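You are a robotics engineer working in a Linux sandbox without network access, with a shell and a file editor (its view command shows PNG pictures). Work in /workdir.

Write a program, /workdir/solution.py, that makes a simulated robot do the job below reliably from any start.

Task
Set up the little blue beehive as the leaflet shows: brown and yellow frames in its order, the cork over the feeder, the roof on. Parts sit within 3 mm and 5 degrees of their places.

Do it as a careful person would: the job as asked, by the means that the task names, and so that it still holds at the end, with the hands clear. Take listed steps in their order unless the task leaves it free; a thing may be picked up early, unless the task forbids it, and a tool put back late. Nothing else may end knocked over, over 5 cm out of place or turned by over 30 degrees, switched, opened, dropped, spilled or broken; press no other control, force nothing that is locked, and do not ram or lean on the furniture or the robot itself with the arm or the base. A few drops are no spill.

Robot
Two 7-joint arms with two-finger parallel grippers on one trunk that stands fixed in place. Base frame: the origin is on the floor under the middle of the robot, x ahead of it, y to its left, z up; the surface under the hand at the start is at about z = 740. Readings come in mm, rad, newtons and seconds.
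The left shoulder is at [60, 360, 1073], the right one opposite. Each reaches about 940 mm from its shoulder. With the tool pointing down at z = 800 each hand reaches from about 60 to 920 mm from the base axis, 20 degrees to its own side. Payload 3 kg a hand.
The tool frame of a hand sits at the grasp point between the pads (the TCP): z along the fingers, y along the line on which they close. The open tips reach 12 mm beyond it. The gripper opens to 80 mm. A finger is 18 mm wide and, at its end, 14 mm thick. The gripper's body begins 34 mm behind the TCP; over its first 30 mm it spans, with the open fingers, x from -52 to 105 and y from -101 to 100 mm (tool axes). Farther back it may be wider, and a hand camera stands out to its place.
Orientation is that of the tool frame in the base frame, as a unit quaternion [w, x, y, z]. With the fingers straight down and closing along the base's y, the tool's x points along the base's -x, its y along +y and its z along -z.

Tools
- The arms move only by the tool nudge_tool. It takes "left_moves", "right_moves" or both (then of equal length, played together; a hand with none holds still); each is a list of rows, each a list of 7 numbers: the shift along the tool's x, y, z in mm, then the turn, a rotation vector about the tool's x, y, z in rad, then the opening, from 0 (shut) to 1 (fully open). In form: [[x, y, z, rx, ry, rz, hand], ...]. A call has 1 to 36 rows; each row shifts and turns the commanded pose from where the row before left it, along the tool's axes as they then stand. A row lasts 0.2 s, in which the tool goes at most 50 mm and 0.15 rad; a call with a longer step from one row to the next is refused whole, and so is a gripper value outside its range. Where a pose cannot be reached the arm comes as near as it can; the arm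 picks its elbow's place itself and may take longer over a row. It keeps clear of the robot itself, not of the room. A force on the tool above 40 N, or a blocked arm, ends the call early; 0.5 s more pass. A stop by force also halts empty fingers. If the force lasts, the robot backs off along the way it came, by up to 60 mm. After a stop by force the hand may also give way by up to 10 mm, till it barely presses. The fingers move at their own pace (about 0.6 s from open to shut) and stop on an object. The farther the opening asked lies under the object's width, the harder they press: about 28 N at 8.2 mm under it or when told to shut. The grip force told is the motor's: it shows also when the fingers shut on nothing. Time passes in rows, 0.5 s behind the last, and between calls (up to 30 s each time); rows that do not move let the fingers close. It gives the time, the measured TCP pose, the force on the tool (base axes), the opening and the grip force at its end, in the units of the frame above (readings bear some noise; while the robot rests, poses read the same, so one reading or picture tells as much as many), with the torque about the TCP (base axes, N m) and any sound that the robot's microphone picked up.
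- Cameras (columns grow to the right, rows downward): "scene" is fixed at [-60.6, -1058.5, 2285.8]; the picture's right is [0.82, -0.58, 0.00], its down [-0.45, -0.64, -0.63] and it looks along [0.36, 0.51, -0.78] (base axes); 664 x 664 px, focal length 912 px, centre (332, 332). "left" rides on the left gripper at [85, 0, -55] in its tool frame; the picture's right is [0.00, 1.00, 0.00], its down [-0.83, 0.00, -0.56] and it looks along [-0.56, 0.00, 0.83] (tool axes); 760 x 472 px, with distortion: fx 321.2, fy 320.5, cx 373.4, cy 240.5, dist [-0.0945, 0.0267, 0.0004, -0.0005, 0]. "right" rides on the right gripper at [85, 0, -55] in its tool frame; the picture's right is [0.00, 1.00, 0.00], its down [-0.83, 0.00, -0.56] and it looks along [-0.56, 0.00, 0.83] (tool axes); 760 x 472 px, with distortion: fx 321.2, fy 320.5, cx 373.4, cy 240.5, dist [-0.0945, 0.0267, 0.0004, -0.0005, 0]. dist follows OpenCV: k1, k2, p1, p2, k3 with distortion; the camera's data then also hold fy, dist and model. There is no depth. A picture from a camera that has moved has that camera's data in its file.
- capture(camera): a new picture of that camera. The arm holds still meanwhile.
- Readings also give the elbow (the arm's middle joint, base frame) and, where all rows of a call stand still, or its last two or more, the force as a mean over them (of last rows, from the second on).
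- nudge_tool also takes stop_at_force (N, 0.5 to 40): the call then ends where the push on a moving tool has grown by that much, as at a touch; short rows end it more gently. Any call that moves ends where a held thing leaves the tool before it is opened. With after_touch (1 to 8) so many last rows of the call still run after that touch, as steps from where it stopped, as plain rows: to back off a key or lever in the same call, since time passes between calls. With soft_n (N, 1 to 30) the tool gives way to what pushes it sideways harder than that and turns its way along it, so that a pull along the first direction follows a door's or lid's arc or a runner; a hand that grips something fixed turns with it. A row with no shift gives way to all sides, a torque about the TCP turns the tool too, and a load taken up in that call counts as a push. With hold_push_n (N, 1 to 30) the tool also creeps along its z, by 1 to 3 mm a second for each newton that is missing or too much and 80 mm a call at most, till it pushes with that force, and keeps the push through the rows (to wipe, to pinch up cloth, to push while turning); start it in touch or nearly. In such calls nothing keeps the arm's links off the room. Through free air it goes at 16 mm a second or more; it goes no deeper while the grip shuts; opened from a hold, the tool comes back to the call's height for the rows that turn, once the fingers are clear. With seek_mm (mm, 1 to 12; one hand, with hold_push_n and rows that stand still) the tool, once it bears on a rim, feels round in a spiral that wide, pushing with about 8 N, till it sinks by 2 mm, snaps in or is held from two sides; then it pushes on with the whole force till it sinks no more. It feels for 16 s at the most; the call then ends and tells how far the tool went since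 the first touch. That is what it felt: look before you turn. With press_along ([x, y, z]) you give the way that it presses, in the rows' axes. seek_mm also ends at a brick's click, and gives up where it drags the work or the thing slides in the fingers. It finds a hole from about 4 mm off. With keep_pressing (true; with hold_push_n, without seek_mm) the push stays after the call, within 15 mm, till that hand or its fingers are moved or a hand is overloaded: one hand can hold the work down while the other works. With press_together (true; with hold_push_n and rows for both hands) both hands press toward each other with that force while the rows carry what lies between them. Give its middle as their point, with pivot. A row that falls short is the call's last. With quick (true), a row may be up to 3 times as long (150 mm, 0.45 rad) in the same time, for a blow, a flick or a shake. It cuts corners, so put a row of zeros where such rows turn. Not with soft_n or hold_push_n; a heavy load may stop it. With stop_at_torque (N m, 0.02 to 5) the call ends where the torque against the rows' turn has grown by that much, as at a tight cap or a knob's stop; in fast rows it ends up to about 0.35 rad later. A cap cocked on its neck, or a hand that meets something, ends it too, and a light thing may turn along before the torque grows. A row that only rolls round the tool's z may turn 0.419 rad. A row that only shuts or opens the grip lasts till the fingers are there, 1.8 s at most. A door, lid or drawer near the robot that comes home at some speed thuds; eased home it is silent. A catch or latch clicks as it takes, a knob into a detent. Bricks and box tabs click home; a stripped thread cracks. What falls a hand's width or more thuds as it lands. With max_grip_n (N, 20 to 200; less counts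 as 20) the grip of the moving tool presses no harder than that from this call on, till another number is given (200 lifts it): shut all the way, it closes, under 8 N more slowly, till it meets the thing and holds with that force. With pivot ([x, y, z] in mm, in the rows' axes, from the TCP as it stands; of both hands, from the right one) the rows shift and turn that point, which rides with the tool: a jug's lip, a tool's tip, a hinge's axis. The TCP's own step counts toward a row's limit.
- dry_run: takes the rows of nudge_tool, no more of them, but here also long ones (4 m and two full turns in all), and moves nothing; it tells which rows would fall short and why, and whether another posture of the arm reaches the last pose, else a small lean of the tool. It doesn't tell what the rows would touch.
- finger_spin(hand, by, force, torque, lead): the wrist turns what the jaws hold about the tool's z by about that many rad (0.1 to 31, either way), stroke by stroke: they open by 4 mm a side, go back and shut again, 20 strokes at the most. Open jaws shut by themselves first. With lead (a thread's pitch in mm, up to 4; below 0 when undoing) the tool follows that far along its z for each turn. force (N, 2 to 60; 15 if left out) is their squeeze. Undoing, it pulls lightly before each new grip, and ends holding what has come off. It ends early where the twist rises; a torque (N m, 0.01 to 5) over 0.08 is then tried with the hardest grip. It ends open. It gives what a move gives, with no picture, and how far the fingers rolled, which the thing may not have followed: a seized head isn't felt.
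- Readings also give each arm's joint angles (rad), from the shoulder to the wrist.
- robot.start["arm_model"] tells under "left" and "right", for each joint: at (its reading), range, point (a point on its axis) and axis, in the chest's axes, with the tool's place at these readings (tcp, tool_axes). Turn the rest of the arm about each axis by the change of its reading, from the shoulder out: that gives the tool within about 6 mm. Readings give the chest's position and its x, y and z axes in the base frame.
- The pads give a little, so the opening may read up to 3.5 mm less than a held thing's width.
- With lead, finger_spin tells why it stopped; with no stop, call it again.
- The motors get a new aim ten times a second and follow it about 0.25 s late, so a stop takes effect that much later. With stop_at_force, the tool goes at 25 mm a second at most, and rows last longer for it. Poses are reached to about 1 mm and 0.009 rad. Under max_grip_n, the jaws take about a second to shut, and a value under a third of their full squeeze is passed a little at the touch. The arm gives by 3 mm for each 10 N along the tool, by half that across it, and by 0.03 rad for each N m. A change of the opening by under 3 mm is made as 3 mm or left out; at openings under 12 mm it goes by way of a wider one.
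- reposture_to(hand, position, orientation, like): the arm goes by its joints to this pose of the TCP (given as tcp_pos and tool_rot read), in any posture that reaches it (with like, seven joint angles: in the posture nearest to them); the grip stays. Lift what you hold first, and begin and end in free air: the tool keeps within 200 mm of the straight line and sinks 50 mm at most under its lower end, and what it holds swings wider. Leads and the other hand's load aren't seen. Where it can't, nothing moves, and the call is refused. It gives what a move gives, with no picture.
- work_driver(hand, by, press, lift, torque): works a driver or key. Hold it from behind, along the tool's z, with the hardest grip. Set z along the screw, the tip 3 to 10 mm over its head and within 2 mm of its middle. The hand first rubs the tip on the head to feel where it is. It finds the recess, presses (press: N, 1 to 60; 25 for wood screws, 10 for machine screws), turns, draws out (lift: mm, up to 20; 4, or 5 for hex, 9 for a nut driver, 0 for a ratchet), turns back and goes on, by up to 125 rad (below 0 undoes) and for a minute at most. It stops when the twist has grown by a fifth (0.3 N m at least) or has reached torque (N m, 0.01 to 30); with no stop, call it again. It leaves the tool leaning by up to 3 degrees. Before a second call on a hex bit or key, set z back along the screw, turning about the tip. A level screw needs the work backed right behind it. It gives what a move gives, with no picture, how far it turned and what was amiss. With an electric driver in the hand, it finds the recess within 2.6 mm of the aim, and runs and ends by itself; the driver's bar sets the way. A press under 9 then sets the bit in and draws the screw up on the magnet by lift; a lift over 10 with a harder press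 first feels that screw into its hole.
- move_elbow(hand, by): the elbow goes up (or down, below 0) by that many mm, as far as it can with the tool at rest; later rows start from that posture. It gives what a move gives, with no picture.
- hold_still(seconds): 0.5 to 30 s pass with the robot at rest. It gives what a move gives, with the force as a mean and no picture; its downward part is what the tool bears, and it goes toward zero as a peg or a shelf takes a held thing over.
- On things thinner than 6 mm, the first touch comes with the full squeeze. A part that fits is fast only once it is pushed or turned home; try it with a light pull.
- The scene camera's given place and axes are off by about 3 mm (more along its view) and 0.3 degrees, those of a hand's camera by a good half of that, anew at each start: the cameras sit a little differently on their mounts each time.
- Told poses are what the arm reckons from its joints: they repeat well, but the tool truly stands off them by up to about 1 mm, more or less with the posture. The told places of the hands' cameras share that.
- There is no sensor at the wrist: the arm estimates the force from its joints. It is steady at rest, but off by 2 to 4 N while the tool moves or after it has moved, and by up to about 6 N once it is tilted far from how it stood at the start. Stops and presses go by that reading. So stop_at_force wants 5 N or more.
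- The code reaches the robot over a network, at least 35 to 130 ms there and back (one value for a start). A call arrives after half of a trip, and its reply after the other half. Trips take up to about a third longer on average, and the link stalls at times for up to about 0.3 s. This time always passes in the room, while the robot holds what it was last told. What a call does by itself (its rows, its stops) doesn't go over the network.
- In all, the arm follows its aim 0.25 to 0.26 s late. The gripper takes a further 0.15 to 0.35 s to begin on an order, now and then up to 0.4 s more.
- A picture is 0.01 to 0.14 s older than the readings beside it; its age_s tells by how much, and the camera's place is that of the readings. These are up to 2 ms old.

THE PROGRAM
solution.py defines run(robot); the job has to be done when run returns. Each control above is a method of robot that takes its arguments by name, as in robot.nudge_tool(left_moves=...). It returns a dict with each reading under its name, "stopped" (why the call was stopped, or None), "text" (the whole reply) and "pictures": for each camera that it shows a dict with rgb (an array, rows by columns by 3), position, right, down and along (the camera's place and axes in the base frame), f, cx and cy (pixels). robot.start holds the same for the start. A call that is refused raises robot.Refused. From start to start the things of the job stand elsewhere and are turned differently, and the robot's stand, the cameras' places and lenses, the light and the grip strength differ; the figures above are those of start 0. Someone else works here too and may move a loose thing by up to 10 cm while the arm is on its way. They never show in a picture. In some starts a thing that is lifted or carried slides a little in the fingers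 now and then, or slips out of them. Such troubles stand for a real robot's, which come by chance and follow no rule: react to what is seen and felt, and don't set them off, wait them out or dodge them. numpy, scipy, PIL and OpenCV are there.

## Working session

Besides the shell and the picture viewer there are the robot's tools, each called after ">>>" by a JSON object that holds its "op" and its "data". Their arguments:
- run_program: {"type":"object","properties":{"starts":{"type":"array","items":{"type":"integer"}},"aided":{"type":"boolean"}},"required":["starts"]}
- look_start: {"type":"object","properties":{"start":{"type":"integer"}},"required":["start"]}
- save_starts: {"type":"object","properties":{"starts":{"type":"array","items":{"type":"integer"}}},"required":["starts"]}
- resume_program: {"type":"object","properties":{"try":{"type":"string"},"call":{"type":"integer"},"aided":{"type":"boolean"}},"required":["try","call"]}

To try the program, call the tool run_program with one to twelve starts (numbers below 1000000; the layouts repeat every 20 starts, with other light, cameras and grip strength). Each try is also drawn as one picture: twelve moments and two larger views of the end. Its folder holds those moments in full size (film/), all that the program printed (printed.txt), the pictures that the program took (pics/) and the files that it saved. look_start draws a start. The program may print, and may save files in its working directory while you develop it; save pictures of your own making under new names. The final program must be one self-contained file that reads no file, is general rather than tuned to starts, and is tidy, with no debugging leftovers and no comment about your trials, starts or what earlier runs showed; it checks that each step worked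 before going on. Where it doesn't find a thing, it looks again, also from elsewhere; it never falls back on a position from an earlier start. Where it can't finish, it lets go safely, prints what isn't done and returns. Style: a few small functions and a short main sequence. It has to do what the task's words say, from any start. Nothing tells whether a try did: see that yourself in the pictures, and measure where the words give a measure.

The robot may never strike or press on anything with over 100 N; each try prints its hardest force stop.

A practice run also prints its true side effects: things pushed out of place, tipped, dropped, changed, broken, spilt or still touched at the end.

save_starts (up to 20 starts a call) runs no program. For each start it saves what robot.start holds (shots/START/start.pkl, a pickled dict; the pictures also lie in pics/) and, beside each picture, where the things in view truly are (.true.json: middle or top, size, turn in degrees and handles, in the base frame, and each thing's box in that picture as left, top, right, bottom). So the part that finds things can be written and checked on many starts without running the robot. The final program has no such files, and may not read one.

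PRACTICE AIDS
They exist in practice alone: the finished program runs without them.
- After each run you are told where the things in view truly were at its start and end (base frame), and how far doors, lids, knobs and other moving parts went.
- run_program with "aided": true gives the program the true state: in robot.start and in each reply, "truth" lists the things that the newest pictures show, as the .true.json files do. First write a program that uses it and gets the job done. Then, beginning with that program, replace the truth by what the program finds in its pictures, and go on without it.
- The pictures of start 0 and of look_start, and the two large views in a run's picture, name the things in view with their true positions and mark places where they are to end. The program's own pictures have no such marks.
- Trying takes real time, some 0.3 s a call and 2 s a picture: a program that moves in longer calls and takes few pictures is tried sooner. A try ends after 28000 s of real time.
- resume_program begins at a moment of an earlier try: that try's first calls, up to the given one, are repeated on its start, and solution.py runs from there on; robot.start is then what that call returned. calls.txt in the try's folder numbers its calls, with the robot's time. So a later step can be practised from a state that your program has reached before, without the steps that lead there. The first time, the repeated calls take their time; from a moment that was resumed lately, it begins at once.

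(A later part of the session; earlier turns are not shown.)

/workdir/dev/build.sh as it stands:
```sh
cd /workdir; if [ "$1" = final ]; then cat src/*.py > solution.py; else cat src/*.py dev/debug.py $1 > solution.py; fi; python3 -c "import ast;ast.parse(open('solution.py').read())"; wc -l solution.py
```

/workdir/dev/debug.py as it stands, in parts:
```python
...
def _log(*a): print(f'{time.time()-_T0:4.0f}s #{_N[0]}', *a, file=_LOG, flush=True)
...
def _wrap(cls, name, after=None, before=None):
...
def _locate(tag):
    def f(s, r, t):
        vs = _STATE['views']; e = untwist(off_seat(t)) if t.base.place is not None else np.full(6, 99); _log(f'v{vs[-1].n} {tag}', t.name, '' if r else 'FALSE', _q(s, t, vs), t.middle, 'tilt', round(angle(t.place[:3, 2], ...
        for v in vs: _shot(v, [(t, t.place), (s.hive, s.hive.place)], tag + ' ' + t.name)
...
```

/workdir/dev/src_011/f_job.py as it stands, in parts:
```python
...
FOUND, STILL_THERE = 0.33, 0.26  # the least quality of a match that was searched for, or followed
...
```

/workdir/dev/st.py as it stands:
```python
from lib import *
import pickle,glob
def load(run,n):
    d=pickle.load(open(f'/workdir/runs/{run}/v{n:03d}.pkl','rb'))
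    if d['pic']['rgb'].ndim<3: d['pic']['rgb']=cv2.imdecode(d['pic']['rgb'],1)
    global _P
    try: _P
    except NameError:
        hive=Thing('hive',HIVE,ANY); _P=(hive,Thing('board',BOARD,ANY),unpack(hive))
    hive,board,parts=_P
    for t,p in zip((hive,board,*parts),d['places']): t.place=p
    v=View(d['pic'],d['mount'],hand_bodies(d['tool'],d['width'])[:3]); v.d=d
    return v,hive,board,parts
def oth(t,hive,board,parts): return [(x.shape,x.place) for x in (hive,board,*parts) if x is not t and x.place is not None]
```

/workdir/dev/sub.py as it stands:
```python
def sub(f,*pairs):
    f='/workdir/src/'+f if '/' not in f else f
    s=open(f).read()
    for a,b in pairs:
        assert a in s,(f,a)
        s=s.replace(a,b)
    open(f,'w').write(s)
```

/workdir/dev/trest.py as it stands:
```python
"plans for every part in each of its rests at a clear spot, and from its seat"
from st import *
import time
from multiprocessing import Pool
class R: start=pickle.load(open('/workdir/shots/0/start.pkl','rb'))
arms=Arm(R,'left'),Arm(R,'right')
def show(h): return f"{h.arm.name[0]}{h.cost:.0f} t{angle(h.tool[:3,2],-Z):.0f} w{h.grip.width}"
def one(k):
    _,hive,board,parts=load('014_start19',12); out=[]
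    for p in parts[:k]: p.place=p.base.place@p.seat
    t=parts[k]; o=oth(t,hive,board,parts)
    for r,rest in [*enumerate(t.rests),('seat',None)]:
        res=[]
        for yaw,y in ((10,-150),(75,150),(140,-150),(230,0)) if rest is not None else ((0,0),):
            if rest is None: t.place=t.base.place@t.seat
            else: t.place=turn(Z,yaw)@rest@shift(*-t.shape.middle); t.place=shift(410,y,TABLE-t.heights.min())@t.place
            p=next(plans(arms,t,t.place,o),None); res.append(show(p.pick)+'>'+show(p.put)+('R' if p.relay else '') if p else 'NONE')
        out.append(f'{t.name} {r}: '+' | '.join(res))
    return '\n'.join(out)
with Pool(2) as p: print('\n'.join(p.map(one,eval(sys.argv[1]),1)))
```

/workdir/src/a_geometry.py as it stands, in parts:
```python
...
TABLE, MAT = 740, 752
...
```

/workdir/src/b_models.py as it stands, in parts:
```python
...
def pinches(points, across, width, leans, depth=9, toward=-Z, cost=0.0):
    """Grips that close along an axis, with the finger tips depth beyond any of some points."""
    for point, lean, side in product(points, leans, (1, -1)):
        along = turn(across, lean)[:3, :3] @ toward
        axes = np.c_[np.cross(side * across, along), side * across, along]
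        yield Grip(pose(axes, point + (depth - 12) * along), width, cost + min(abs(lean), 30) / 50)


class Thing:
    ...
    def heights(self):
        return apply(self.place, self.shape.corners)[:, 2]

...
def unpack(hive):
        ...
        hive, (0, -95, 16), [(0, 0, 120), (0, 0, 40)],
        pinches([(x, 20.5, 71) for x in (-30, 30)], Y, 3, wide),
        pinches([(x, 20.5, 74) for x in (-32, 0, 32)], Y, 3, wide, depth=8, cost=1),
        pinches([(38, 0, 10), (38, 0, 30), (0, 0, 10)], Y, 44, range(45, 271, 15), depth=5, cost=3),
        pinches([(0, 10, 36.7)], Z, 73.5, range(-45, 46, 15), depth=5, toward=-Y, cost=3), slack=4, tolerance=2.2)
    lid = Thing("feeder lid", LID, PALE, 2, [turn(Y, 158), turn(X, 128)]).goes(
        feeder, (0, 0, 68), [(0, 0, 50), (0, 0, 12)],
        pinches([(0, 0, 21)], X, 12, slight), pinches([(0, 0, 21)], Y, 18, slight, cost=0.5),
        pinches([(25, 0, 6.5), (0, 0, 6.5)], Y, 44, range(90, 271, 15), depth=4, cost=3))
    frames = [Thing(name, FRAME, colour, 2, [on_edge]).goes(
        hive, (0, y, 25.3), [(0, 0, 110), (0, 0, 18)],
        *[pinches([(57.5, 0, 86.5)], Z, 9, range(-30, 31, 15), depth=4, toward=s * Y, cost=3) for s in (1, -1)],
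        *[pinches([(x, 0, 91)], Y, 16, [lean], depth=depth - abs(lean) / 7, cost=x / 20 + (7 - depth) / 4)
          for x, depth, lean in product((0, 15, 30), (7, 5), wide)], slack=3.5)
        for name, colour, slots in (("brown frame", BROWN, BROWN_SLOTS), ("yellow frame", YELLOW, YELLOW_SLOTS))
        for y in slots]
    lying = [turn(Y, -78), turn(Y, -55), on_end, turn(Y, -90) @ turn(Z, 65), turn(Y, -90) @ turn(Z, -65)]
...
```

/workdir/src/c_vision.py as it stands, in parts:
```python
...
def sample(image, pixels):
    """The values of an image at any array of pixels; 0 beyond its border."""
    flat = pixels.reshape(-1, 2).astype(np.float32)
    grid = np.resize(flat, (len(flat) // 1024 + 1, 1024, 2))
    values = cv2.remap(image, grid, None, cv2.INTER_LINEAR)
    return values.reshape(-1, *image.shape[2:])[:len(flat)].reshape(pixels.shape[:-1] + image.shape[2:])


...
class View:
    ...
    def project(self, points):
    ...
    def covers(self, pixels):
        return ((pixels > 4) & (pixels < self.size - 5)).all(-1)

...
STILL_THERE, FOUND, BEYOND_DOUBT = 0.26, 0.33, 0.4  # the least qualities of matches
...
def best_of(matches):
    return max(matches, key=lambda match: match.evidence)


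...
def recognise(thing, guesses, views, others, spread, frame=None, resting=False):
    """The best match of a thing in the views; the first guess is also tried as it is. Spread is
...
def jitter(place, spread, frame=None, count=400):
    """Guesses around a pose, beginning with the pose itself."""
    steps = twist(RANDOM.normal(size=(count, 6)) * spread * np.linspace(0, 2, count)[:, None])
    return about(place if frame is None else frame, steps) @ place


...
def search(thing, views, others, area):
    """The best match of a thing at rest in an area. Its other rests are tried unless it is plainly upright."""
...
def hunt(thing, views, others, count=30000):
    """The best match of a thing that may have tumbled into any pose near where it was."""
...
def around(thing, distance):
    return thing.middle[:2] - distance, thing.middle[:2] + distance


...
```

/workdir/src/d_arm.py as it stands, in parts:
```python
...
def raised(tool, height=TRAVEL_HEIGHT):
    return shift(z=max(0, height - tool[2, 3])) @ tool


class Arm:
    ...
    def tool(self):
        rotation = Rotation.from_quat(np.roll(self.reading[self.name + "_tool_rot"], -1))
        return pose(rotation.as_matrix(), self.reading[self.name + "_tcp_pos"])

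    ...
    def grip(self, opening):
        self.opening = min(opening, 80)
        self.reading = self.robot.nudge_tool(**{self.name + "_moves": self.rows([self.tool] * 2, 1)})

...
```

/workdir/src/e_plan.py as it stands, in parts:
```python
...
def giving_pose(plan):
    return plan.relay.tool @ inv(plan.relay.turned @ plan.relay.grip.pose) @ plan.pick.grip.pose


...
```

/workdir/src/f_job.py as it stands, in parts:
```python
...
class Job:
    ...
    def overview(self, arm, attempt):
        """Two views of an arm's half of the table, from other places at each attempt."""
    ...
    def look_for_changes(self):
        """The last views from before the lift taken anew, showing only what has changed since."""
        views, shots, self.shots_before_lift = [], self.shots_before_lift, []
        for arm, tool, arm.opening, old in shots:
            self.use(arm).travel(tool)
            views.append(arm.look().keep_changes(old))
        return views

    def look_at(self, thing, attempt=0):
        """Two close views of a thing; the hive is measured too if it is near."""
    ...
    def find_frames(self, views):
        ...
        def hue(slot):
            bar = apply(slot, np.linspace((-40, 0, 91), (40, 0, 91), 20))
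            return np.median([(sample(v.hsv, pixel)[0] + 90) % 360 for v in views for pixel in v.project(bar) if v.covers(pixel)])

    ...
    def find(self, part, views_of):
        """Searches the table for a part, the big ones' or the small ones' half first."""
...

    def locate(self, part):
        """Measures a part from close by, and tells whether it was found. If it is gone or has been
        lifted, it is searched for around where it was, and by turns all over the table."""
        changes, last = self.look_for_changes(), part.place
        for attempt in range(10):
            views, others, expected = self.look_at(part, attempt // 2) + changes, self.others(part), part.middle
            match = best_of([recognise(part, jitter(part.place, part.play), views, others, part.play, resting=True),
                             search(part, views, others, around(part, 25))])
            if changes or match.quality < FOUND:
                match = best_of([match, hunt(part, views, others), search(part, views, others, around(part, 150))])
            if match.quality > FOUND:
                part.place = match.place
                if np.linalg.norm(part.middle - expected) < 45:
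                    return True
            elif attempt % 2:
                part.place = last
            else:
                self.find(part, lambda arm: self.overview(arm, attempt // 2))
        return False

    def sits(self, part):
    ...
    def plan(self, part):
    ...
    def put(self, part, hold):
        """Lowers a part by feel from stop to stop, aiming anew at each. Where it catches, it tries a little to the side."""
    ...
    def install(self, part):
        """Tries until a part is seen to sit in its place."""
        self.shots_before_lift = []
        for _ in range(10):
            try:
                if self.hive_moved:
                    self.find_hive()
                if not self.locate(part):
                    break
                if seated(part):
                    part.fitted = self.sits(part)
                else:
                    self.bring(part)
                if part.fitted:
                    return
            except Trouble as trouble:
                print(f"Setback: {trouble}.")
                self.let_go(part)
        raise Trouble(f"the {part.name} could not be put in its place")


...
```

```bash
cd /workdir/dev; export OMP_NUM_THREADS=1; python3 - <<'E'
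from sub import sub
sub('b_models.py',('''        pinches([(25, 0, 6.5), (0, 0, 6.5)], Y, 44, range(90, 271, 15), depth=4, cost=3))''',
'''        pinches([(25, 0, 6.5), (0, 0, 6.5)], Y, 44, range(90, 271, 15), depth=4, cost=3),
        pinches([(25, 22, 4), (0, 22, 4)], Z, 6.5, range(-30, 31, 15), toward=-Y, cost=6))'''))
E
time python3 trest.py "(1,)"; ./lg 014_start12 . 40
```

```text
feeder lid 0: r0 t0 w12>r0 t0 w12 | l0 t0 w12>l0 t0 w12 | r0 t0 w12>r0 t0 w12 | r0 t0 w12>r0 t0 w12
feeder lid 1: r5 t23 w44>l0 t0 w12R | r4 t23 w44>l0 t0 w12R | r5 t23 w44>l0 t0 w12R | l4 t23 w44>r0 t0 w12R
feeder lid 2: l26 t36 w6.5>r1 t10 w12R | l26 t36 w6.5>r1 t10 w12R | l26 t36 w6.5>r1 t10 w12R | l26 t36 w6.5>r1 t10 w12R
feeder lid seat: r0 t0 w12>r0 t0 w12
#16 CAL right True q0.58/4666
#23 CAL left True q0.55/4761
#23 v4 follow board FALSE q0.21/4138 moved [0. 0. 0.] err [-81.1 0.4 -3.]
#23 SURVEY [754.9 10.2 752.] [693.3 10.7 751.3] [array([0.4, 1.7, -2.1, -0.2, 0. , 0.]), array([-0.5, -0.2, -1.6, 0.1, 0.1, 0.1])]
#37 FIND feeder [572.4 -139.5 783.5] 78
#42 v18 LOCATE feeder q0.34/1196 [566.5 -129.8 786.4] tilt 98 err [-10.5 24.2 3.4] 
#47 PLAN r c3.5 at[2. 17. 37.] w73.5 tilt11 wr-38 st524 rise0 > l c0.6 at[30. 20. 74.] w3 tilt7 wr67 st622 rise0 RELAY
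#49 STOP row 4 (right): touch 12
#49 TROUBLE in seize the right arm stopped short (row 4 (right): the force on the tool changed by as much as was as
#53 v20 LOCATE feeder q0.37/1079 [567.1 -130.2 785.6] tilt 99 err [-9.9 23.8 2.6] 
#58 PLAN r c3.5 at[2. 17. 37.] w73.5 tilt12 wr-37 st524 rise0 > l c0.6 at[30. 20. 74.] w3 tilt7 wr67 st622 rise0 RELAY
#61 v21 follow feeder FALSE q0.07/400 moved [0. 0. 0.] err [-9.9 23.8 2.6]
#61 TROUBLE in seize the feeder is not where it was
#65 v23 LOCATE feeder q0.35/1079 [566.8 -130. 785.9] tilt 100 err [-10.2 24. 2.9] 
#70 PLAN r c3.6 at[2. 17. 37.] w73.5 tilt12 wr-37 st525 rise0 > l c0.6 at[30. 20. 74.] w3 tilt7 wr67 st622 rise0 RELAY
#73 v24 follow feeder FALSE q0.06/400 moved [0. 0. 0.] err [-10.2 24. 2.9]
#73 TROUBLE in seize the feeder is not where it was
#77 v26 LOCATE feeder q0.36/1080 [566.7 -130.2 785.2] tilt 99 err [-10.3 23.8 2.2] 
#82 PLAN r c3.6 at[2. 17. 37.] w73.5 tilt12 wr-37 st525 rise0 > l c0.6 at[30. 20. 74.] w3 tilt7 wr67 st622 rise0 RELAY
#85 v27 follow feeder FALSE q0.05/400 moved [0. 0. 0.] err [-9.3 23.8 2.2]
#85 TROUBLE in seize the feeder is not where it was
#89 v29 LOCATE feeder q0.36/1079 [566.8 -129.8 785.7] tilt 100 err [-9.2 24.2 2.7] 
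#94 PLAN r c3.6 at[2. 17. 37.] w73.5 tilt12 wr-37 st524 rise0 > l c0.6 at[30. 20. 74.] w3 tilt7 wr67 st622 rise0 RELAY
#96 STOP row 4 (right): touch 12
#96 TROUBLE in seize the right arm stopped short (row 4 (right): the force on the tool changed by as much as was as
#100 v31 LOCATE feeder q0.36/1079 [565.9 -129.8 785.8] tilt 99 err [-10.1 24.2 2.8] 
#105 PLAN r c3.6 at[2. 17. 37.] w73.5 tilt12 wr-36 st524 rise0 > l c0.6 at[30. 20. 74.] w3 tilt7 wr67 st622 rise0 RELAY
#108 v32 follow feeder FALSE q0.05/399 moved [0. 0. 0.] err [-10.1 24.2 2.8]
#108 TROUBLE in seize the feeder is not where it was
#112 v34 LOCATE feeder q0.36/1079 [566.4 -130. 785.2] tilt 99 err [-9.6 24. 2.2] 
#117 PLAN r c3.5 at[2. 17. 37.] w73.5 tilt12 wr-36 st524 rise0 > l c0.6 at[30. 20. 74.] w3 tilt7 wr67 st622 rise0 RELAY
#120 v35 follow feeder FALSE q0.06/400 moved [0. 0. 0.] err [-9.6 24. 2.2]
#120 TROUBLE in seize the feeder is not where it was
#124 v37 LOCATE feeder q0.36/1079 [565.8 -129.7 785.9] tilt 99 err [-10.2 24.3 2.9] 
#129 PLAN r c3.6 at[2. 17. 37.] w73.5 tilt12 wr-36 st524 rise0 > l c0.6 at[30. 20. 74.] w3 tilt7 wr67 st622 rise0 RELAY
#132 v38 follow feeder FALSE q0.05/400 moved [0. 0. 0.] err [-10.2 24.3 2.9]
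#132 TROUBLE in seize the feeder is not where it was
#136 v40 LOCATE feeder q0.37/1079 [566.3 -129.9 785.] tilt 99 err [-9.7 24.1 2.] 
#141 PLAN r c3.5 at[2. 17. 37.] w73.5 tilt12 wr-36 st524 rise0 > l c0.6 at[30. 20. 74.] w3 tilt7 wr67 st622 rise0 RELAY
#144 v41 follow feeder FALSE q0.06/401 moved [0. 0. 0.] err [-9.7 23.1 2.]
real	0m40.904s
user	0m40.584s
sys	0m0.189s
```

```bash
cd /workdir; python3 - <<'E'
import re,glob,collections,numpy as np
for tag in ('LOCATE','SITS'):
  d=collections.defaultdict(list)
  for f in sorted(glob.glob('runs/014*/log.txt')):
    if 'start12' in f: continue
    for l in open(f):
        m=re.search(tag+r' ([a-z ]+?) +(FALSE)? ?q([\d.]+)/(\d+).*err \[([^\]]*)\]',l)
        if m: d[m[1]].append((float(m[3]),int(m[4]),np.linalg.norm(np.array(m[5].split(),float)[:2])))
  for k,v in d.items(): print(tag,k,' '.join(f'{q:.2f}'+('!' if e>6 and 'gate' not in k else '') for q,s,e in sorted(v)[:10]), 'shown',min(s for q,s,e in v))
E
grep -h "follow board" runs/01[24]*/log.txt | cut -c1-120
```

```text
LOCATE feeder 0.55 0.56 0.56 0.57 0.58 0.58 0.58 0.60 0.64 0.64 shown 772
LOCATE feeder lid 0.65 0.66 0.66 0.68 0.69 0.69 0.69 0.71 0.71 0.72 shown 1668
LOCATE brown frame 0.41 0.42 0.43 0.44 0.44 0.45 0.47 0.47 0.49 0.49 shown 778
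LOCATE yellow frame 0.45 0.45 0.46 0.46 0.48 0.48 0.49 0.49 0.50 0.50 shown 641
LOCATE entrance gate 0.51 0.56 0.59 0.60 0.60 0.60 0.61 0.67 0.69 shown 607
LOCATE crown board 0.64 0.65 0.66 0.68 0.68 0.69 0.70 0.71 0.71 shown 3117
LOCATE cork 0.41 0.43 0.44 0.45 0.46 0.51 0.52 0.52 0.55 shown 499
LOCATE queen cell plug 0.37 0.47 0.48 0.49 0.49 0.49 0.49 0.49 0.49 0.50 shown 372
LOCATE roof 0.50 0.51 0.54 0.55 0.58 0.59 0.59 0.59 0.63 shown 1901
SITS feeder 0.56 0.61 0.66 0.67 0.68 0.68 0.70 0.70 0.70 shown 843
SITS feeder lid 0.61 0.61 0.61 0.62 0.62 0.63 0.68 0.74 0.74 0.74 shown 1447
SITS brown frame 0.37 0.38 0.38 0.38 0.39 0.39 0.39 0.39 0.40 0.41 shown 785
SITS yellow frame 0.37 0.38 0.40 0.41 0.43 0.46 0.46 0.48 0.48 0.48 shown 416
SITS entrance gate 0.40 0.44 0.44 0.45 0.46 0.48 0.49 0.49 0.50 shown 546
SITS crown board 0.58 0.59 0.60 0.60 0.62 0.62 0.63 0.65 0.65 shown 2742
SITS cork 0.42 0.44 0.47 0.49 0.49 0.50 0.50 0.51 0.52 shown 426
SITS queen cell plug 0.48 0.50 0.52 0.53 0.54 0.55 0.56 0.59 shown 314
SITS roof 0.41 0.44 0.46 0.49 0.49 0.50 0.53 0.53 shown 1715
  71s #23    v4 follow board  q0.36/8182 moved [-0.   1.9 -0.5] err [ 1.2  0.9 -3.4]
  66s #23    v4 follow board  q0.40/7139 moved [-0.6  2.6 -0.1] err [-0.4  1.7 -3.1]
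  96s #23    v4 follow board  q0.37/7175 moved [0.6 2.5 0. ] err [ 2.3  3.3 -3. ]
  85s #23    v4 follow board  q0.34/6885 moved [0.1 0.  0. ] err [ 0.8  0.7 -3. ]
  92s #23    v4 follow board  q0.34/7480 moved [-0.1  0.2 -0. ] err [ 0.8  1.1 -3. ]
  85s #23    v4 follow board  q0.33/7314 moved [-0.3  0.1 -0. ] err [ 0.2 -0.3 -3.1]
  56s #23    v4 follow board  q0.40/7109 moved [ 0.1  1.9 -0.1] err [ 1.3  1.6 -3.1]
  66s #23    v4 follow board  q0.34/6906 moved [-0.1  0.1 -0. ] err [ 1.2 -0.2 -3. ]
  81s #23    v4 follow board  q0.36/7120 moved [0.1 0.  0. ] err [ 0.8  0.5 -3. ]
  92s #23    v4 follow board  q0.35/7890 moved [ 0.8  1.9 -0.2] err [ 2.3  1.1 -3.2]
  93s #23    v4 follow board  q0.33/7846 moved [-0.1  0.1 -0. ] err [-0.5 -0.1 -3. ]
 101s #23    v4 follow board  q0.28/7579 moved [-0.4  0.  -0. ] err [-0.1  0.2 -3. ]
  54s #23    v4 follow board FALSE q0.21/4138 moved [0. 0. 0.] err [-81.1   0.4  -3. ]
 100s #23    v4 follow board  q0.32/7111 moved [-0.2  0.1 -0. ] err [ 0.6 -0.1 -3. ]
  70s #23    v4 follow board  q0.29/7290 moved [-0.2  0.  -0. ] err [ 0.4  0.2 -3. ]
  89s #23    v4 follow board  q0.28/8132 moved [-0.   0.1 -0. ] err [-0.3  0.  -3. ]
  57s #23    v4 follow board  q0.34/7122 moved [ 0.2  0.2 -0. ] err [ 1.7  0.2 -3. ]
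  53s #23    v4 follow board  q0.34/7313 moved [-0.   0.1 -0. ] err [ 0.4 -0.2 -3. ]
  94s #23    v4 follow board  q0.29/7120 moved [-0.1  0.1 -0. ] err [ 1.   0.2 -3. ]
  93s #23    v4 follow board  q0.31/6769 moved [-0.1 -0.   0. ] err [ 0.3 -0.8 -3. ]
```

```bash
cd /workdir/dev; export OMP_NUM_THREADS=1; python3 - <<'E'
from sub import sub
sub('f_job.py',
('''    def locate(self, part):
        """Measures a part from close by, and tells whether it was found. If it is gone or has been
        lifted, it is searched for around where it was, and by turns all over the table."""
        changes, last = self.look_for_changes(), part.place
        for attempt in range(10):
            views, others, expected = self.look_at(part, attempt // 2) + changes, self.others(part), part.middle
            match = best_of([recognise(part, jitter(part.place, part.play), views, others, part.play, resting=True),
                             search(part, views, others, around(part, 25))])
            if changes or match.quality < FOUND:
                match = best_of([match, hunt(part, views, others), search(part, views, others, around(part, 150))])
            if match.quality > FOUND:
                part.place = match.place
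                if np.linalg.norm(part.middle - expected) < 45:
                    return True
            elif attempt % 2:
                part.place = last
            else:
                self.find(part, lambda arm: self.overview(arm, attempt // 2))
        return False
''','''    def locate(self, part, setbacks):
        """Measures a part from close by, and tells whether it was found. If it is in doubt or has been
        lifted, it is searched for around where it was, and by turns all over the table."""
        changes, last = self.look_for_changes(), part.place
        for attempt in range(10):
            views, others, expected = self.look_at(part, setbacks + attempt // 2) + changes, self.others(part), part.middle
            match = best_of([recognise(part, jitter(part.place, part.play), views, others, part.play, resting=True),
                             search(part, views, others, around(part, 25))])
            if changes or match.quality < BEYOND_DOUBT:
                match = best_of([match, hunt(part, views, others), search(part, views, others, around(part, 150))])
            if match.quality > FOUND:
                part.place = last = match.place
                if np.linalg.norm(part.middle - expected) > 45:
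                    continue
                if match.quality > BEYOND_DOUBT or attempt > 1 or part.heights.min() > MAT + 8:
                    return True
            if attempt % 2:
                part.place = last
            else:
                self.find(part, lambda arm: self.overview(arm, setbacks + attempt // 2))
        return False
'''),
('''        for _ in range(10):
            try:''','''        for setbacks in range(10):
            try:'''),
('self.locate(part):','self.locate(part, setbacks):'),
('''            return np.median([(sample(v.hsv, pixel)[0] + 90) % 360 for v in views for pixel in v.project(bar) if v.covers(pixel)])''',
'''            hues = [sample(v.hsv, pixel)[0] for v in views for pixel in v.project(bar) if v.covers(pixel)]
            return np.median((np.array(hues or [0]) + 90) % 360)'''))
sub('/workdir/dev/debug.py',("def f(s, r, t):\n        vs","def f(s, r, t, *a):\n        vs"))
E
cat > inject.py <<'E'


# ---- development: open the fingers on the way with some parts, to practise the recovery
_DROP = {}
_lift0 = Job.lift
def _lift(job, part, pick):
    _lift0(job, part, pick)
    if not _DROP:
        rng = _DROP['rng'] = np.random.default_rng(int(abs(job.arms[0].robot.start['left_tcp_pos'][0] * 1000)))
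        _DROP['parts'] = {*rng.choice(range(2, 8), 2, replace=False).tolist(), int(rng.choice([10, 11])), int(rng.choice([0, 1, 8, 9, 10, 11, 12]))}
        _log('WILL DROP', _DROP['parts'])
    k, arm, rng = job.parts.index(part), pick.arm, _DROP['rng']
    if k in _DROP['parts'] and _DROP.get('plan'):
        _DROP['parts'].remove(k); plan = _DROP['plan']
        rows = arm.rows([raised(giving_pose(plan) if plan.relay else plan.put.tool)], 40); total = len(rows)
        n = int(max(0, rng.uniform(-0.2, 1.0)) * total); rows = rows[:n + 2]; wide = min(80, arm.width + 12)
        rows += arm.rows([arm.tool] * 2, 1)
        for r in rows[n:]: r[6] = wide / 80
        arm.reading = arm.robot.nudge_tool(**{arm.name + '_moves': rows}); arm.grip(0)
        _log('DROPPED', part.name, n, total, arm.tool[:3, 3])
Job.lift = _lift
_wrap(Job, 'plan', lambda s, p, t: _DROP and _DROP.update(plan=p))
_plan0 = Job.plan
def _plan(s, t):
    p = _plan0(s, t)
    if not _DROP:
        rng = _DROP['rng'] = np.random.default_rng(int(abs(s.arms[0].robot.start['left_tcp_pos'][0] * 1000)))
        _DROP['parts'] = {*rng.choice(range(2, 8), 2, replace=False).tolist(), int(rng.choice([10, 11])), int(rng.choice([0, 1, 8, 9, 10, 11, 12]))}
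        _log('WILL DROP', _DROP['parts'])
    _DROP['plan'] = p
    return p
Job.plan = _plan
_install0 = Job.install
def _install(s, t):
    try: _install0(s, t)
    except Trouble as e:
        _log('GIVEN UP', t.name); print('GIVEN UP', t.name)
        if t.name in ('feeder', 'crown board'): raise
Job.install = _install
E
cd ..; sh dev/build.sh dev/inject.py
```

```text
1372 solution.py
```

```bash
cd /workdir/dev; export OMP_NUM_THREADS=1; python3 - <<'E'
from sub import sub
sub('f_job.py',
('''changes, last = self.look_for_changes(), part.place''','''changes, leads = self.look_for_changes(), {FOUND: part.place}'''),
('''                part.place = last = match.place
''','''                part.place = match.place
'''),
('''                    return True
            if attempt % 2:
                part.place = last
''','''                    return True
                leads[match.quality] = match.place
            if attempt % 2:
                part.place = leads[max(leads)]
'''))
E
cd ..; sh dev/build.sh dev/inject.py; python3 -c "import solution"; rm -f log.txt; rm -rf __pycache__; sed -n '/def locate/,/return False/p' src/f_job.py
```

```text
1373 solution.py
    def locate(self, part, setbacks):
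        """Measures a part from close by, and tells whether it was found. If it is in doubt or has been
        lifted, it is searched for around where it was, and by turns all over the table."""
        changes, leads = self.look_for_changes(), {FOUND: part.place}
        for attempt in range(10):
            views, others, expected = self.look_at(part, setbacks + attempt // 2) + changes, self.others(part), part.middle
            match = best_of([recognise(part, jitter(part.place, part.play), views, others, part.play, resting=True),
                             search(part, views, others, around(part, 25))])
            if changes or match.quality < BEYOND_DOUBT:
                match = best_of([match, hunt(part, views, others), search(part, views, others, around(part, 150))])
            if match.quality > FOUND:
                part.place = match.place
                if np.linalg.norm(part.middle - expected) > 45:
                    continue
                if match.quality > BEYOND_DOUBT or attempt > 1 or part.heights.min() > MAT + 8:
                    return True
                leads[match.quality] = match.place
            if attempt % 2:
                part.place = leads[max(leads)]
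            else:
                self.find(part, lambda arm: self.overview(arm, setbacks + attempt // 2))
        return False
```

>>> {"op": "run_program", "data": {"starts": [12,19,0,14,5,2,7,3,9,16], "aided": true}}

```text
start 12: the program ran to its end; ended at 5707 s after 1509 calls; force stops 0; side effects: none; picture: runs/015_start12/film.png
truly, at the start (base frame, mm): yellow foundation frame middle [845.0, -325.0, 803.0], turned -90.0 degrees; brown comb frame middle [845.0, -205.0, 803.0], turned -90.0 degrees; yellow foundation frame middle [845.0, -365.0, 803.0], turned -90.0 degrees; brown comb frame middle [845.0, -245.0, 803.0], turned -90.0 degrees; brown comb frame middle [845.0, -285.0, 803.0], turned -90.0 degrees; yellow foundation frame middle [845.0, -405.0, 803.0], turned -90.0 degrees; hive feeder middle [577.0, -154.0, 783.0], turned 119.0 degrees; feeder lid middle [623.0, -289.0, 765.0], turned 92.0 degrees; entrance gate middle [548.0, -457.0, 745.0], turned -77.0 degrees; crown board middle [675.0, 385.0, 767.0], turned -74.0 degrees; queen cell plug middle [592.0, -393.0, 763.0], turned 107.0 degrees; cork bung middle [646.0, -405.0, 764.0], turned -18.0 degrees; hive roof middle [882.0, 330.0, 784.0], turned -90.0 degrees; hive body middle [737.0, 10.0, 818.0], turned -90.0 degrees; hive parts board middle [795.0, 10.0, 793.0], turned -90.0 degrees
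truly, at the end (base frame, mm): yellow foundation frame middle [528.0, 263.0, 762.0], turned 141.0 degrees; brown comb frame middle [829.0, -154.0, 794.0], turned -96.0 degrees; yellow foundation frame middle [521.0, -40.0, 786.0], turned -1.0 degrees; brown comb frame middle [521.0, -239.0, 785.0], turned -31.0 degrees; brown comb frame middle [522.0, 261.0, 748.0], turned -1.0 degrees; yellow foundation frame middle [756.0, -45.0, 823.0], turned -90.0 degrees; feeder lid middle [755.0, -84.0, 849.0], turned 90.0 degrees; entrance gate middle [673.0, 11.0, 810.0], turned -90.0 degrees; crown board middle [445.0, 162.0, 771.0], turned 176.0 degrees; queen cell plug middle [592.0, -393.0, 763.0], turned 107.0 degrees; cork bung middle [646.0, -405.0, 764.0], turned -18.0 degrees; hive roof middle [882.0, 330.0, 784.0], turned -90.0 degrees
truly, parts that move: yellow gift box front wall turns from 90 (shut) to 0 (open) degrees: -0 at the start, -0 to -0 on the way, -0 at the end
Setback: the feeder lid did not come up with the fingers.
Setback: the brown frame has slipped out of the fingers.
GIVEN UP brown frame
GIVEN UP brown frame
Setback: the brown frame is not where it was.
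Setback: the brown frame is not where it was.
Setback: the brown frame is not where it was.
Setback: the brown frame is not where it was.
Setback: the brown frame is not where it was.
Setback: the brown frame is not where it was.
GIVEN UP brown frame
GIVEN UP yellow frame
Setback: the yellow frame did not come up with the fingers.
GIVEN UP yellow frame
Setback: the crown board is not where it was.
GIVEN UP crown board
Stopped: the crown board could not be put in its place. Not done: brown frame, brown frame, brown frame, yellow frame, yellow frame, crown board, cork, queen cell plug, roof.

start 19: the program ran to its end; ended at 2451 s after 674 calls; force stops 0; side effects: hive cell on the floor; picture: runs/015_start19/film.png
truly, at the start (base frame, mm): yellow foundation frame middle [745.0, -325.0, 803.0], turned -90.0 degrees; brown comb frame middle [745.0, -205.0, 803.0], turned -90.0 degrees; yellow foundation frame middle [745.0, -365.0, 803.0], turned -90.0 degrees; brown comb frame middle [745.0, -245.0, 803.0], turned -90.0 degrees; brown comb frame middle [745.0, -285.0, 803.0], turned -90.0 degrees; yellow foundation frame middle [745.0, -405.0, 803.0], turned -90.0 degrees; hive feeder middle [559.0, -186.0, 789.0], turned 0.0 degrees; feeder lid middle [595.0, -270.0, 765.0], turned -90.0 degrees; entrance gate middle [479.0, -233.0, 749.0], turned 90.0 degrees; crown board middle [527.0, 378.0, 767.0], turned -19.0 degrees; queen cell plug middle [523.0, -357.0, 775.0], turned 129.0 degrees; cork bung middle [595.0, -438.0, 764.0], turned 16.0 degrees; hive roof middle [782.0, 330.0, 784.0], turned -90.0 degrees; hive body middle [637.0, 10.0, 818.0], turned -90.0 degrees; hive parts board middle [695.0, 10.0, 793.0], turned -90.0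 degrees
truly, at the end (base frame, mm): entrance gate middle [573.0, 10.0, 810.0], turned -90.0 degrees; crown board middle [654.0, 11.0, 887.0], turned -90.0 degrees; queen cell plug middle [643.0, -876.0, 10.0], turned 117.0 degrees; hive roof middle [656.0, 11.0, 898.0], turned 90.0 degrees
truly, parts that move: yellow gift box front wall turns from 90 (shut) to 0 (open) degrees: -0 at the start, -0 to -0 on the way, -0 at the end
Setback: the brown frame has slipped out of the fingers.
Setback: the yellow frame has slipped out of the fingers.
Setback: the cork has slipped out of the fingers.
Setback: the queen cell plug has slipped out of the fingers.
GIVEN UP queen cell plug
The hive is set up.

start 0: the simulator could not run this start; take another

start 14: the program ran to its end; ended at 2128 s after 585 calls; force stops 0; side effects: none; picture: runs/015_start14/film.png
truly, at the start (base frame, mm): yellow foundation frame middle [795.0, -275.0, 803.0], turned -90.0 degrees; brown comb frame middle [795.0, -155.0, 803.0], turned -90.0 degrees; yellow foundation frame middle [795.0, -315.0, 803.0], turned -90.0 degrees; brown comb frame middle [795.0, -195.0, 803.0], turned -90.0 degrees; brown comb frame middle [795.0, -235.0, 803.0], turned -90.0 degrees; yellow foundation frame middle [795.0, -355.0, 803.0], turned -90.0 degrees; hive feeder middle [534.0, -34.0, 784.0], turned -50.0 degrees; feeder lid middle [539.0, -184.0, 755.0], turned -12.0 degrees; entrance gate middle [630.0, -427.0, 757.0], turned 67.0 degrees; crown board middle [575.0, 322.0, 767.0], turned -173.0 degrees; queen cell plug middle [645.0, -251.0, 775.0], turned 44.0 degrees; cork bung middle [573.0, -300.0, 764.0], turned 7.0 degrees; hive roof middle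 [832.0, 380.0, 784.0], turned -90.0 degrees; hive body middle [687.0, 60.0, 818.0], turned -90.0 degrees; hive parts board middle [745.0, 60.0, 793.0], turned -90.0 degrees
truly, at the end (base frame, mm): brown comb frame middle [804.0, -109.0, 777.0], turned -43.0 degrees; entrance gate middle [623.0, 61.0, 810.0], turned -90.0 degrees; hive roof middle [706.0, 62.0, 898.0], turned -90.0 degrees
truly, parts that move: yellow gift box front wall turns from 90 (shut) to 0 (open) degrees: -0 at the start, -0 to -0 on the way, -0 at the end
Setback: the brown frame has slipped out of the fingers.
Setback: no hand can get at the brown frame.
Setback: no hand can get at the brown frame.
Setback: no hand can get at the brown frame.
Setback: no hand can get at the brown frame.
Setback: no hand can get at the brown frame.
Setback: no hand can get at the brown frame.
Setback: no hand can get at the brown frame.
Setback: no hand can get at the brown frame.
Setback: no hand can get at the brown frame.
GIVEN UP brown frame
Setback: the yellow frame has slipped out of the fingers.
Setback: the yellow frame did not come up with the fingers.
Setback: the cork has slipped out of the fingers.
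The hive is set up.

start 5: the program ran to its end; ended at 3120 s after 858 calls; force stops 3, the hardest at 40 N; side effects: none; picture: runs/015_start5/film.png
truly, at the start (base frame, mm): yellow foundation frame middle [745.0, -325.0, 803.0], turned -90.0 degrees; brown comb frame middle [745.0, -205.0, 803.0], turned -90.0 degrees; yellow foundation frame middle [745.0, -365.0, 803.0], turned -90.0 degrees; brown comb frame middle [745.0, -245.0, 803.0], turned -90.0 degrees; brown comb frame middle [745.0, -285.0, 803.0], turned -90.0 degrees; yellow foundation frame middle [745.0, -405.0, 803.0], turned -90.0 degrees; hive feeder middle [480.0, -48.0, 784.0], turned 122.0 degrees; feeder lid middle [580.0, -175.0, 765.0], turned -100.0 degrees; entrance gate middle [592.0, -453.0, 753.0], turned -174.0 degrees; crown board middle [512.0, 330.0, 766.0], turned -161.0 degrees; queen cell plug middle [531.0, -388.0, 775.0], turned 32.0 degrees; cork bung middle [474.0, -438.0, 752.0], turned -91.0 degrees; hive roof middle [782.0, 330.0, 784.0], turned -90.0 degrees; hive body middle [637.0, 10.0, 818.0], turned -90.0 degrees; hive parts board middle [695.0, 10.0, 793.0], turned -90.0 degrees
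truly, at the end (base frame, mm): yellow foundation frame middle [655.0, 110.0, 823.0], turned -90.0 degrees; brown comb frame middle [655.0, 79.0, 823.0], turned -90.0 degrees; yellow foundation frame middle [738.0, -292.0, 851.0], turned 83.0 degrees; brown comb frame middle [654.0, 17.0, 823.0], turned -90.0 degrees; brown comb frame middle [655.0, -14.0, 823.0], turned -90.0 degrees; yellow foundation frame middle [422.0, -238.0, 785.0], turned -29.0 degrees; feeder lid middle [655.0, -82.0, 849.0], turned -90.0 degrees; entrance gate middle [573.0, 11.0, 810.0], turned -90.0 degrees; crown board middle [345.0, 260.0, 755.0], turned -162.0 degrees; queen cell plug middle [531.0, -388.0, 775.0], turned 32.0 degrees; cork bung middle [474.0, -438.0, 752.0], turned -91.0 degrees; hive roof middle [782.0, 330.0, 784.0], turned -90.0 degrees
truly, parts that move: yellow gift box front wall turns from 90 (shut) to 0 (open) degrees: -0 at the start, -0 to -0 on the way, -0 at the end
Setback: the yellow frame has slipped out of the fingers.
GIVEN UP yellow frame
GIVEN UP yellow frame
GIVEN UP crown board
Stopped: the crown board could not be put in its place. Not done: yellow frame, yellow frame, crown board, cork, queen cell plug, roof.

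start 2: the simulator could not run this start; take another

start 7: the simulator could not run this start; take another

start 3: the simulator could not run this start; take another

start 9: the simulator could not run this start; take another

start 16: the simulator could not run this start; take another
```

```bash
cd /workdir; ls runs | grep 015; ls runs/015_start0 2>/dev/null | head -5; free -g | head -2; df -h /workdir | tail -1; dev/lg 015_start12 'WILL' 110 'follow|at[0-9-]+ |SEIZED|STOP'
```

```text
015_start0
015_start12
015_start14
015_start16
015_start19
015_start2
015_start3
015_start5
015_start7
015_start9
log.txt
pics
places.pkl
printed.txt
solution.py
               total        used        free      shared  buff/cache   available
Mem:               3           0           2           0           0           3
/dev/vda        252G  8.3G   73G  11% /
#30 WILL DROP {11, 2, 3, 12}
#50 v18 SITS feeder q0.71/847 [755.9 -85.2 804.9] tilt 0 err [0.9 -0.2 -0.1] [0.2 0.2 0.2 0.3 -0. -0.1]
#54 v20 LOCATE feeder lid q0.76/1892 [623.6 -289.6 765.2] tilt 0 err [0.6 -0.6 0.2] 
#56 PLAN r c0.0 at[0. 0. 24.] w12 tilt0 wr40 st499 rise0 > r c0.1 at[0. 0. 24.] w12 tilt0 wr23 st674 rise0 
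#62 TROUBLE in lift the feeder lid did not come up with the fingers
#64 TROUBLE in set_down the feeder lid has slipped out of the fingers
#82 v30 LOCATE feeder lid q0.74/1849 [629.9 -288.7 765.] tilt 0 err [-0.1 -0.7 -0.] 
#84 PLAN r c0.0 at[0. 0. 24.] w12 tilt0 wr41 st505 rise0 > r c0.1 at[0. 0. 24.] w12 tilt0 wr23 st674 rise0 
#105 v36 SITS feeder lid q0.72/1452 [756. -84.8 849.1] tilt 0 err [1. -0.8 0.1] [0.3 0.4 0.1 -0. -0.1 0.]
#109 v38 LOCATE brownF q0.50/772 [845.9 -204.9 803.7] tilt 0 err [0.9 0.1 0.7] 
#111 PLAN r c2.4 at[3. 0. 98.] w16 tilt21 wr-56 st650 rise0 > r c1.8 at[3. 0. 98.] w16 tilt21 wr-77 st682 rise0 
#119 DROPPED brownF 1 8 [809.4 -98.7 1005.4]
#121 TROUBLE in put the brownF has slipped out of the fingers
#123 TROUBLE in set_down the brownF has slipped out of the fingers
#146 FIND brownF [920.5 -294.8 766.6] 83
#164 FIND brownF [875.9 -500.9 760.8] 89
#182 FIND brownF [729.8 -503.1 752.7] 96
#200 FIND brownF [860.9 -523.8 764.5] 84
#213 FIND brownF [683.5 -507.3 786.7] 14
#217 v83 LOCATE brownF FALSE q0.00/0 [756.3 79.1 953.9] tilt 0 err [-64.7 209.1 116.9] 
#217 TROUBLE in install the brownF could not be put in its place
#217 GIVEN UP brownF
#221 v85 LOCATE brownF q0.51/815 [845.9 -245.1 803.9] tilt 0 err [0.9 -0.1 0.9] 
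#221 NO PLAN
#233 SET DOWN [521.8 -241.2 894.5]
#235 UNWEDGED [521.7 -239.6 786.4]
#247 v94 LOCATE brownF q0.53/1082 [519.7 -238.6 785.9] tilt 0 err [0.7 -0.6 -0.1] 
#247 NO PLAN
#259 SET DOWN [521.7 -239.9 895.]
#261 UNWEDGED [522. -239.3 785.5]
#273 v103 LOCATE brownF q0.53/1086 [521.2 -239.2 785.7] tilt 0 err [0.2 -0.2 -0.3] 
#273 NO PLAN
#285 SET DOWN [521.1 -239.8 894.8]
#287 UNWEDGED [522.3 -239.3 786.]
#299 v112 LOCATE brownF q0.54/838 [521.8 -238.9 785.8] tilt 0 err [-0.2 -0.9 -0.2] 
#299 NO PLAN
#311 SET DOWN [522.1 -240.4 895.1]
#313 UNWEDGED [522.6 -239.1 785.8]
#325 v121 LOCATE brownF q0.53/1086 [521.7 -239. 785.5] tilt 0 err [0.7 -1. 0.5] 
#325 NO PLAN
#337 SET DOWN [521.5 -239.7 894.6]
#339 UNWEDGED [522.3 -239.7 786.]
#351 v130 LOCATE brownF q0.54/1085 [521.2 -239.2 785.8] tilt 0 err [0.2 -0.2 -0.2] 
#351 NO PLAN
#363 SET DOWN [521.2 -239.2 894.2]
#365 UNWEDGED [521.9 -240.2 786.]
#377 v139 LOCATE brownF q0.53/835 [520.8 -239.6 785.7] tilt 0 err [0.8 -0.6 -0.3] 
#377 NO PLAN
#389 SET DOWN [522.1 -239. 894.8]
#391 UNWEDGED [521. -240.2 786.]
#403 v148 LOCATE brownF q0.52/1083 [520.3 -239.7 785.3] tilt 0 err [0.3 -0.7 -0.7] 
#403 NO PLAN
#415 SET DOWN [521.1 -239.1 895.3]
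#417 UNWEDGED [522.1 -240.4 786.1]
#429 v157 LOCATE brownF q0.54/1080 [521. -239.9 785.5] tilt 0 err [1. -0.9 -0.5] 
#429 NO PLAN
#441 SET DOWN [521.9 -239.6 895.4]
#443 UNWEDGED [521.6 -239.1 785.3]
#455 v166 LOCATE brownF q0.52/839 [521.2 -239.8 785.7] tilt 0 err [0.2 -0.8 -0.3] 
#455 NO PLAN
#467 SET DOWN [522. -240. 894.5]
#469 UNWEDGED [521.9 -239.6 785.8]
#469 TROUBLE in install the brownF could not be put in its place
#469 GIVEN UP brownF
#473 v171 LOCATE brownF q0.49/825 [845.7 -285.3 804.] tilt 0 err [0.7 -0.3 1.] 
#473 NO PLAN
#483 TROUBLE in set_down the right arm stopped short (row 19 (right): the held thing left the tool; the commanded pose 
#485 UNWEDGED [519.6 260. 922.1]
#502 v181 LOCATE brownF q0.39/1613 [453.7 256.7 746.5] tilt 90 err [-1.3 -0.3 -1.5] 
#502 NO PLAN
#516 SET DOWN [521.9 260.2 858.1]
#518 UNWEDGED [522.3 261.3 746.1]
#531 v190 LOCATE brownF q0.47/1782 [521.3 260.4 746.9] tilt 92 err [-0.7 -0.6 -1.1] 
#531 NO PLAN
#536 TROUBLE in seize the brownF is not where it was
#541 v193 LOCATE brownF q0.45/1778 [521.3 260.4 746.5] tilt 92 err [-0.7 -0.6 -1.5] 
#541 NO PLAN
#546 TROUBLE in seize the brownF is not where it was
#551 v196 LOCATE brownF q0.43/1617 [520.7 260.8 747.5] tilt 90 err [-1.3 -0.2 -0.5] 
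#551 NO PLAN
#565 SET DOWN [522.8 259.9 858.2]
#567 UNWEDGED [523.4 259.9 746.2]
#580 v205 LOCATE brownF q0.46/1782 [522.2 258.6 746.9] tilt 91 err [-0.8 -0.4 -1.1] 
#580 NO PLAN
#585 TROUBLE in seize the brownF is not where it was
#590 v208 LOCATE brownF q0.45/1778 [522.3 258.6 746.7] tilt 91 err [-0.7 -0.4 -1.3] 
#590 NO PLAN
#604 SET DOWN [522.8 260.1 859.]
#606 UNWEDGED [522.3 261. 747.8]
#619 v217 LOCATE brownF q0.40/1617 [521.1 260.7 746.8] tilt 91 err [-0.9 -0.3 -1.2] 
#619 NO PLAN
#624 TROUBLE in seize the brownF is not where it was
#629 v220 LOCATE brownF q0.47/1782 [521.4 260.5 746.5] tilt 92 err [-0.6 -0.5 -1.5] 
#629 NO PLAN
#634 TROUBLE in seize the brownF is not where it was
#639 v223 LOCATE brownF q0.45/1777 [521.3 260.7 746.6] tilt 91 err [-0.7 -0.3 -1.4] 
#639 NO PLAN
#644 TROUBLE in seize the brownF is not where it was
#644 TROUBLE in install the brownF could not be put in its place
#644 GIVEN UP brownF
#648 v226 LOCATE yellowF q0.56/833 [846.1 -325.4 803.8] tilt 0 err [1.1 -0.4 0.8] 
#648 NO PLAN
#660 SET DOWN [521.7 259.2 895.1]
#662 UNWEDGED [523.1 260.9 801.3]
#677 v235 LOCATE yellowF q0.61/985 [521.7 259.6 800.4] tilt 1 err [-0.3 -0.4 0.4] 
#677 NO PLAN
#689 SET DOWN [521.5 260.1 895.1]
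#691 UNWEDGED [524.2 260. 800.6]
#705 v244 LOCATE yellowF q0.48/1164 [524.5 261.5 800.4] tilt 3 err [0.5 -0.5 0.4] 
#705 NO PLAN
```

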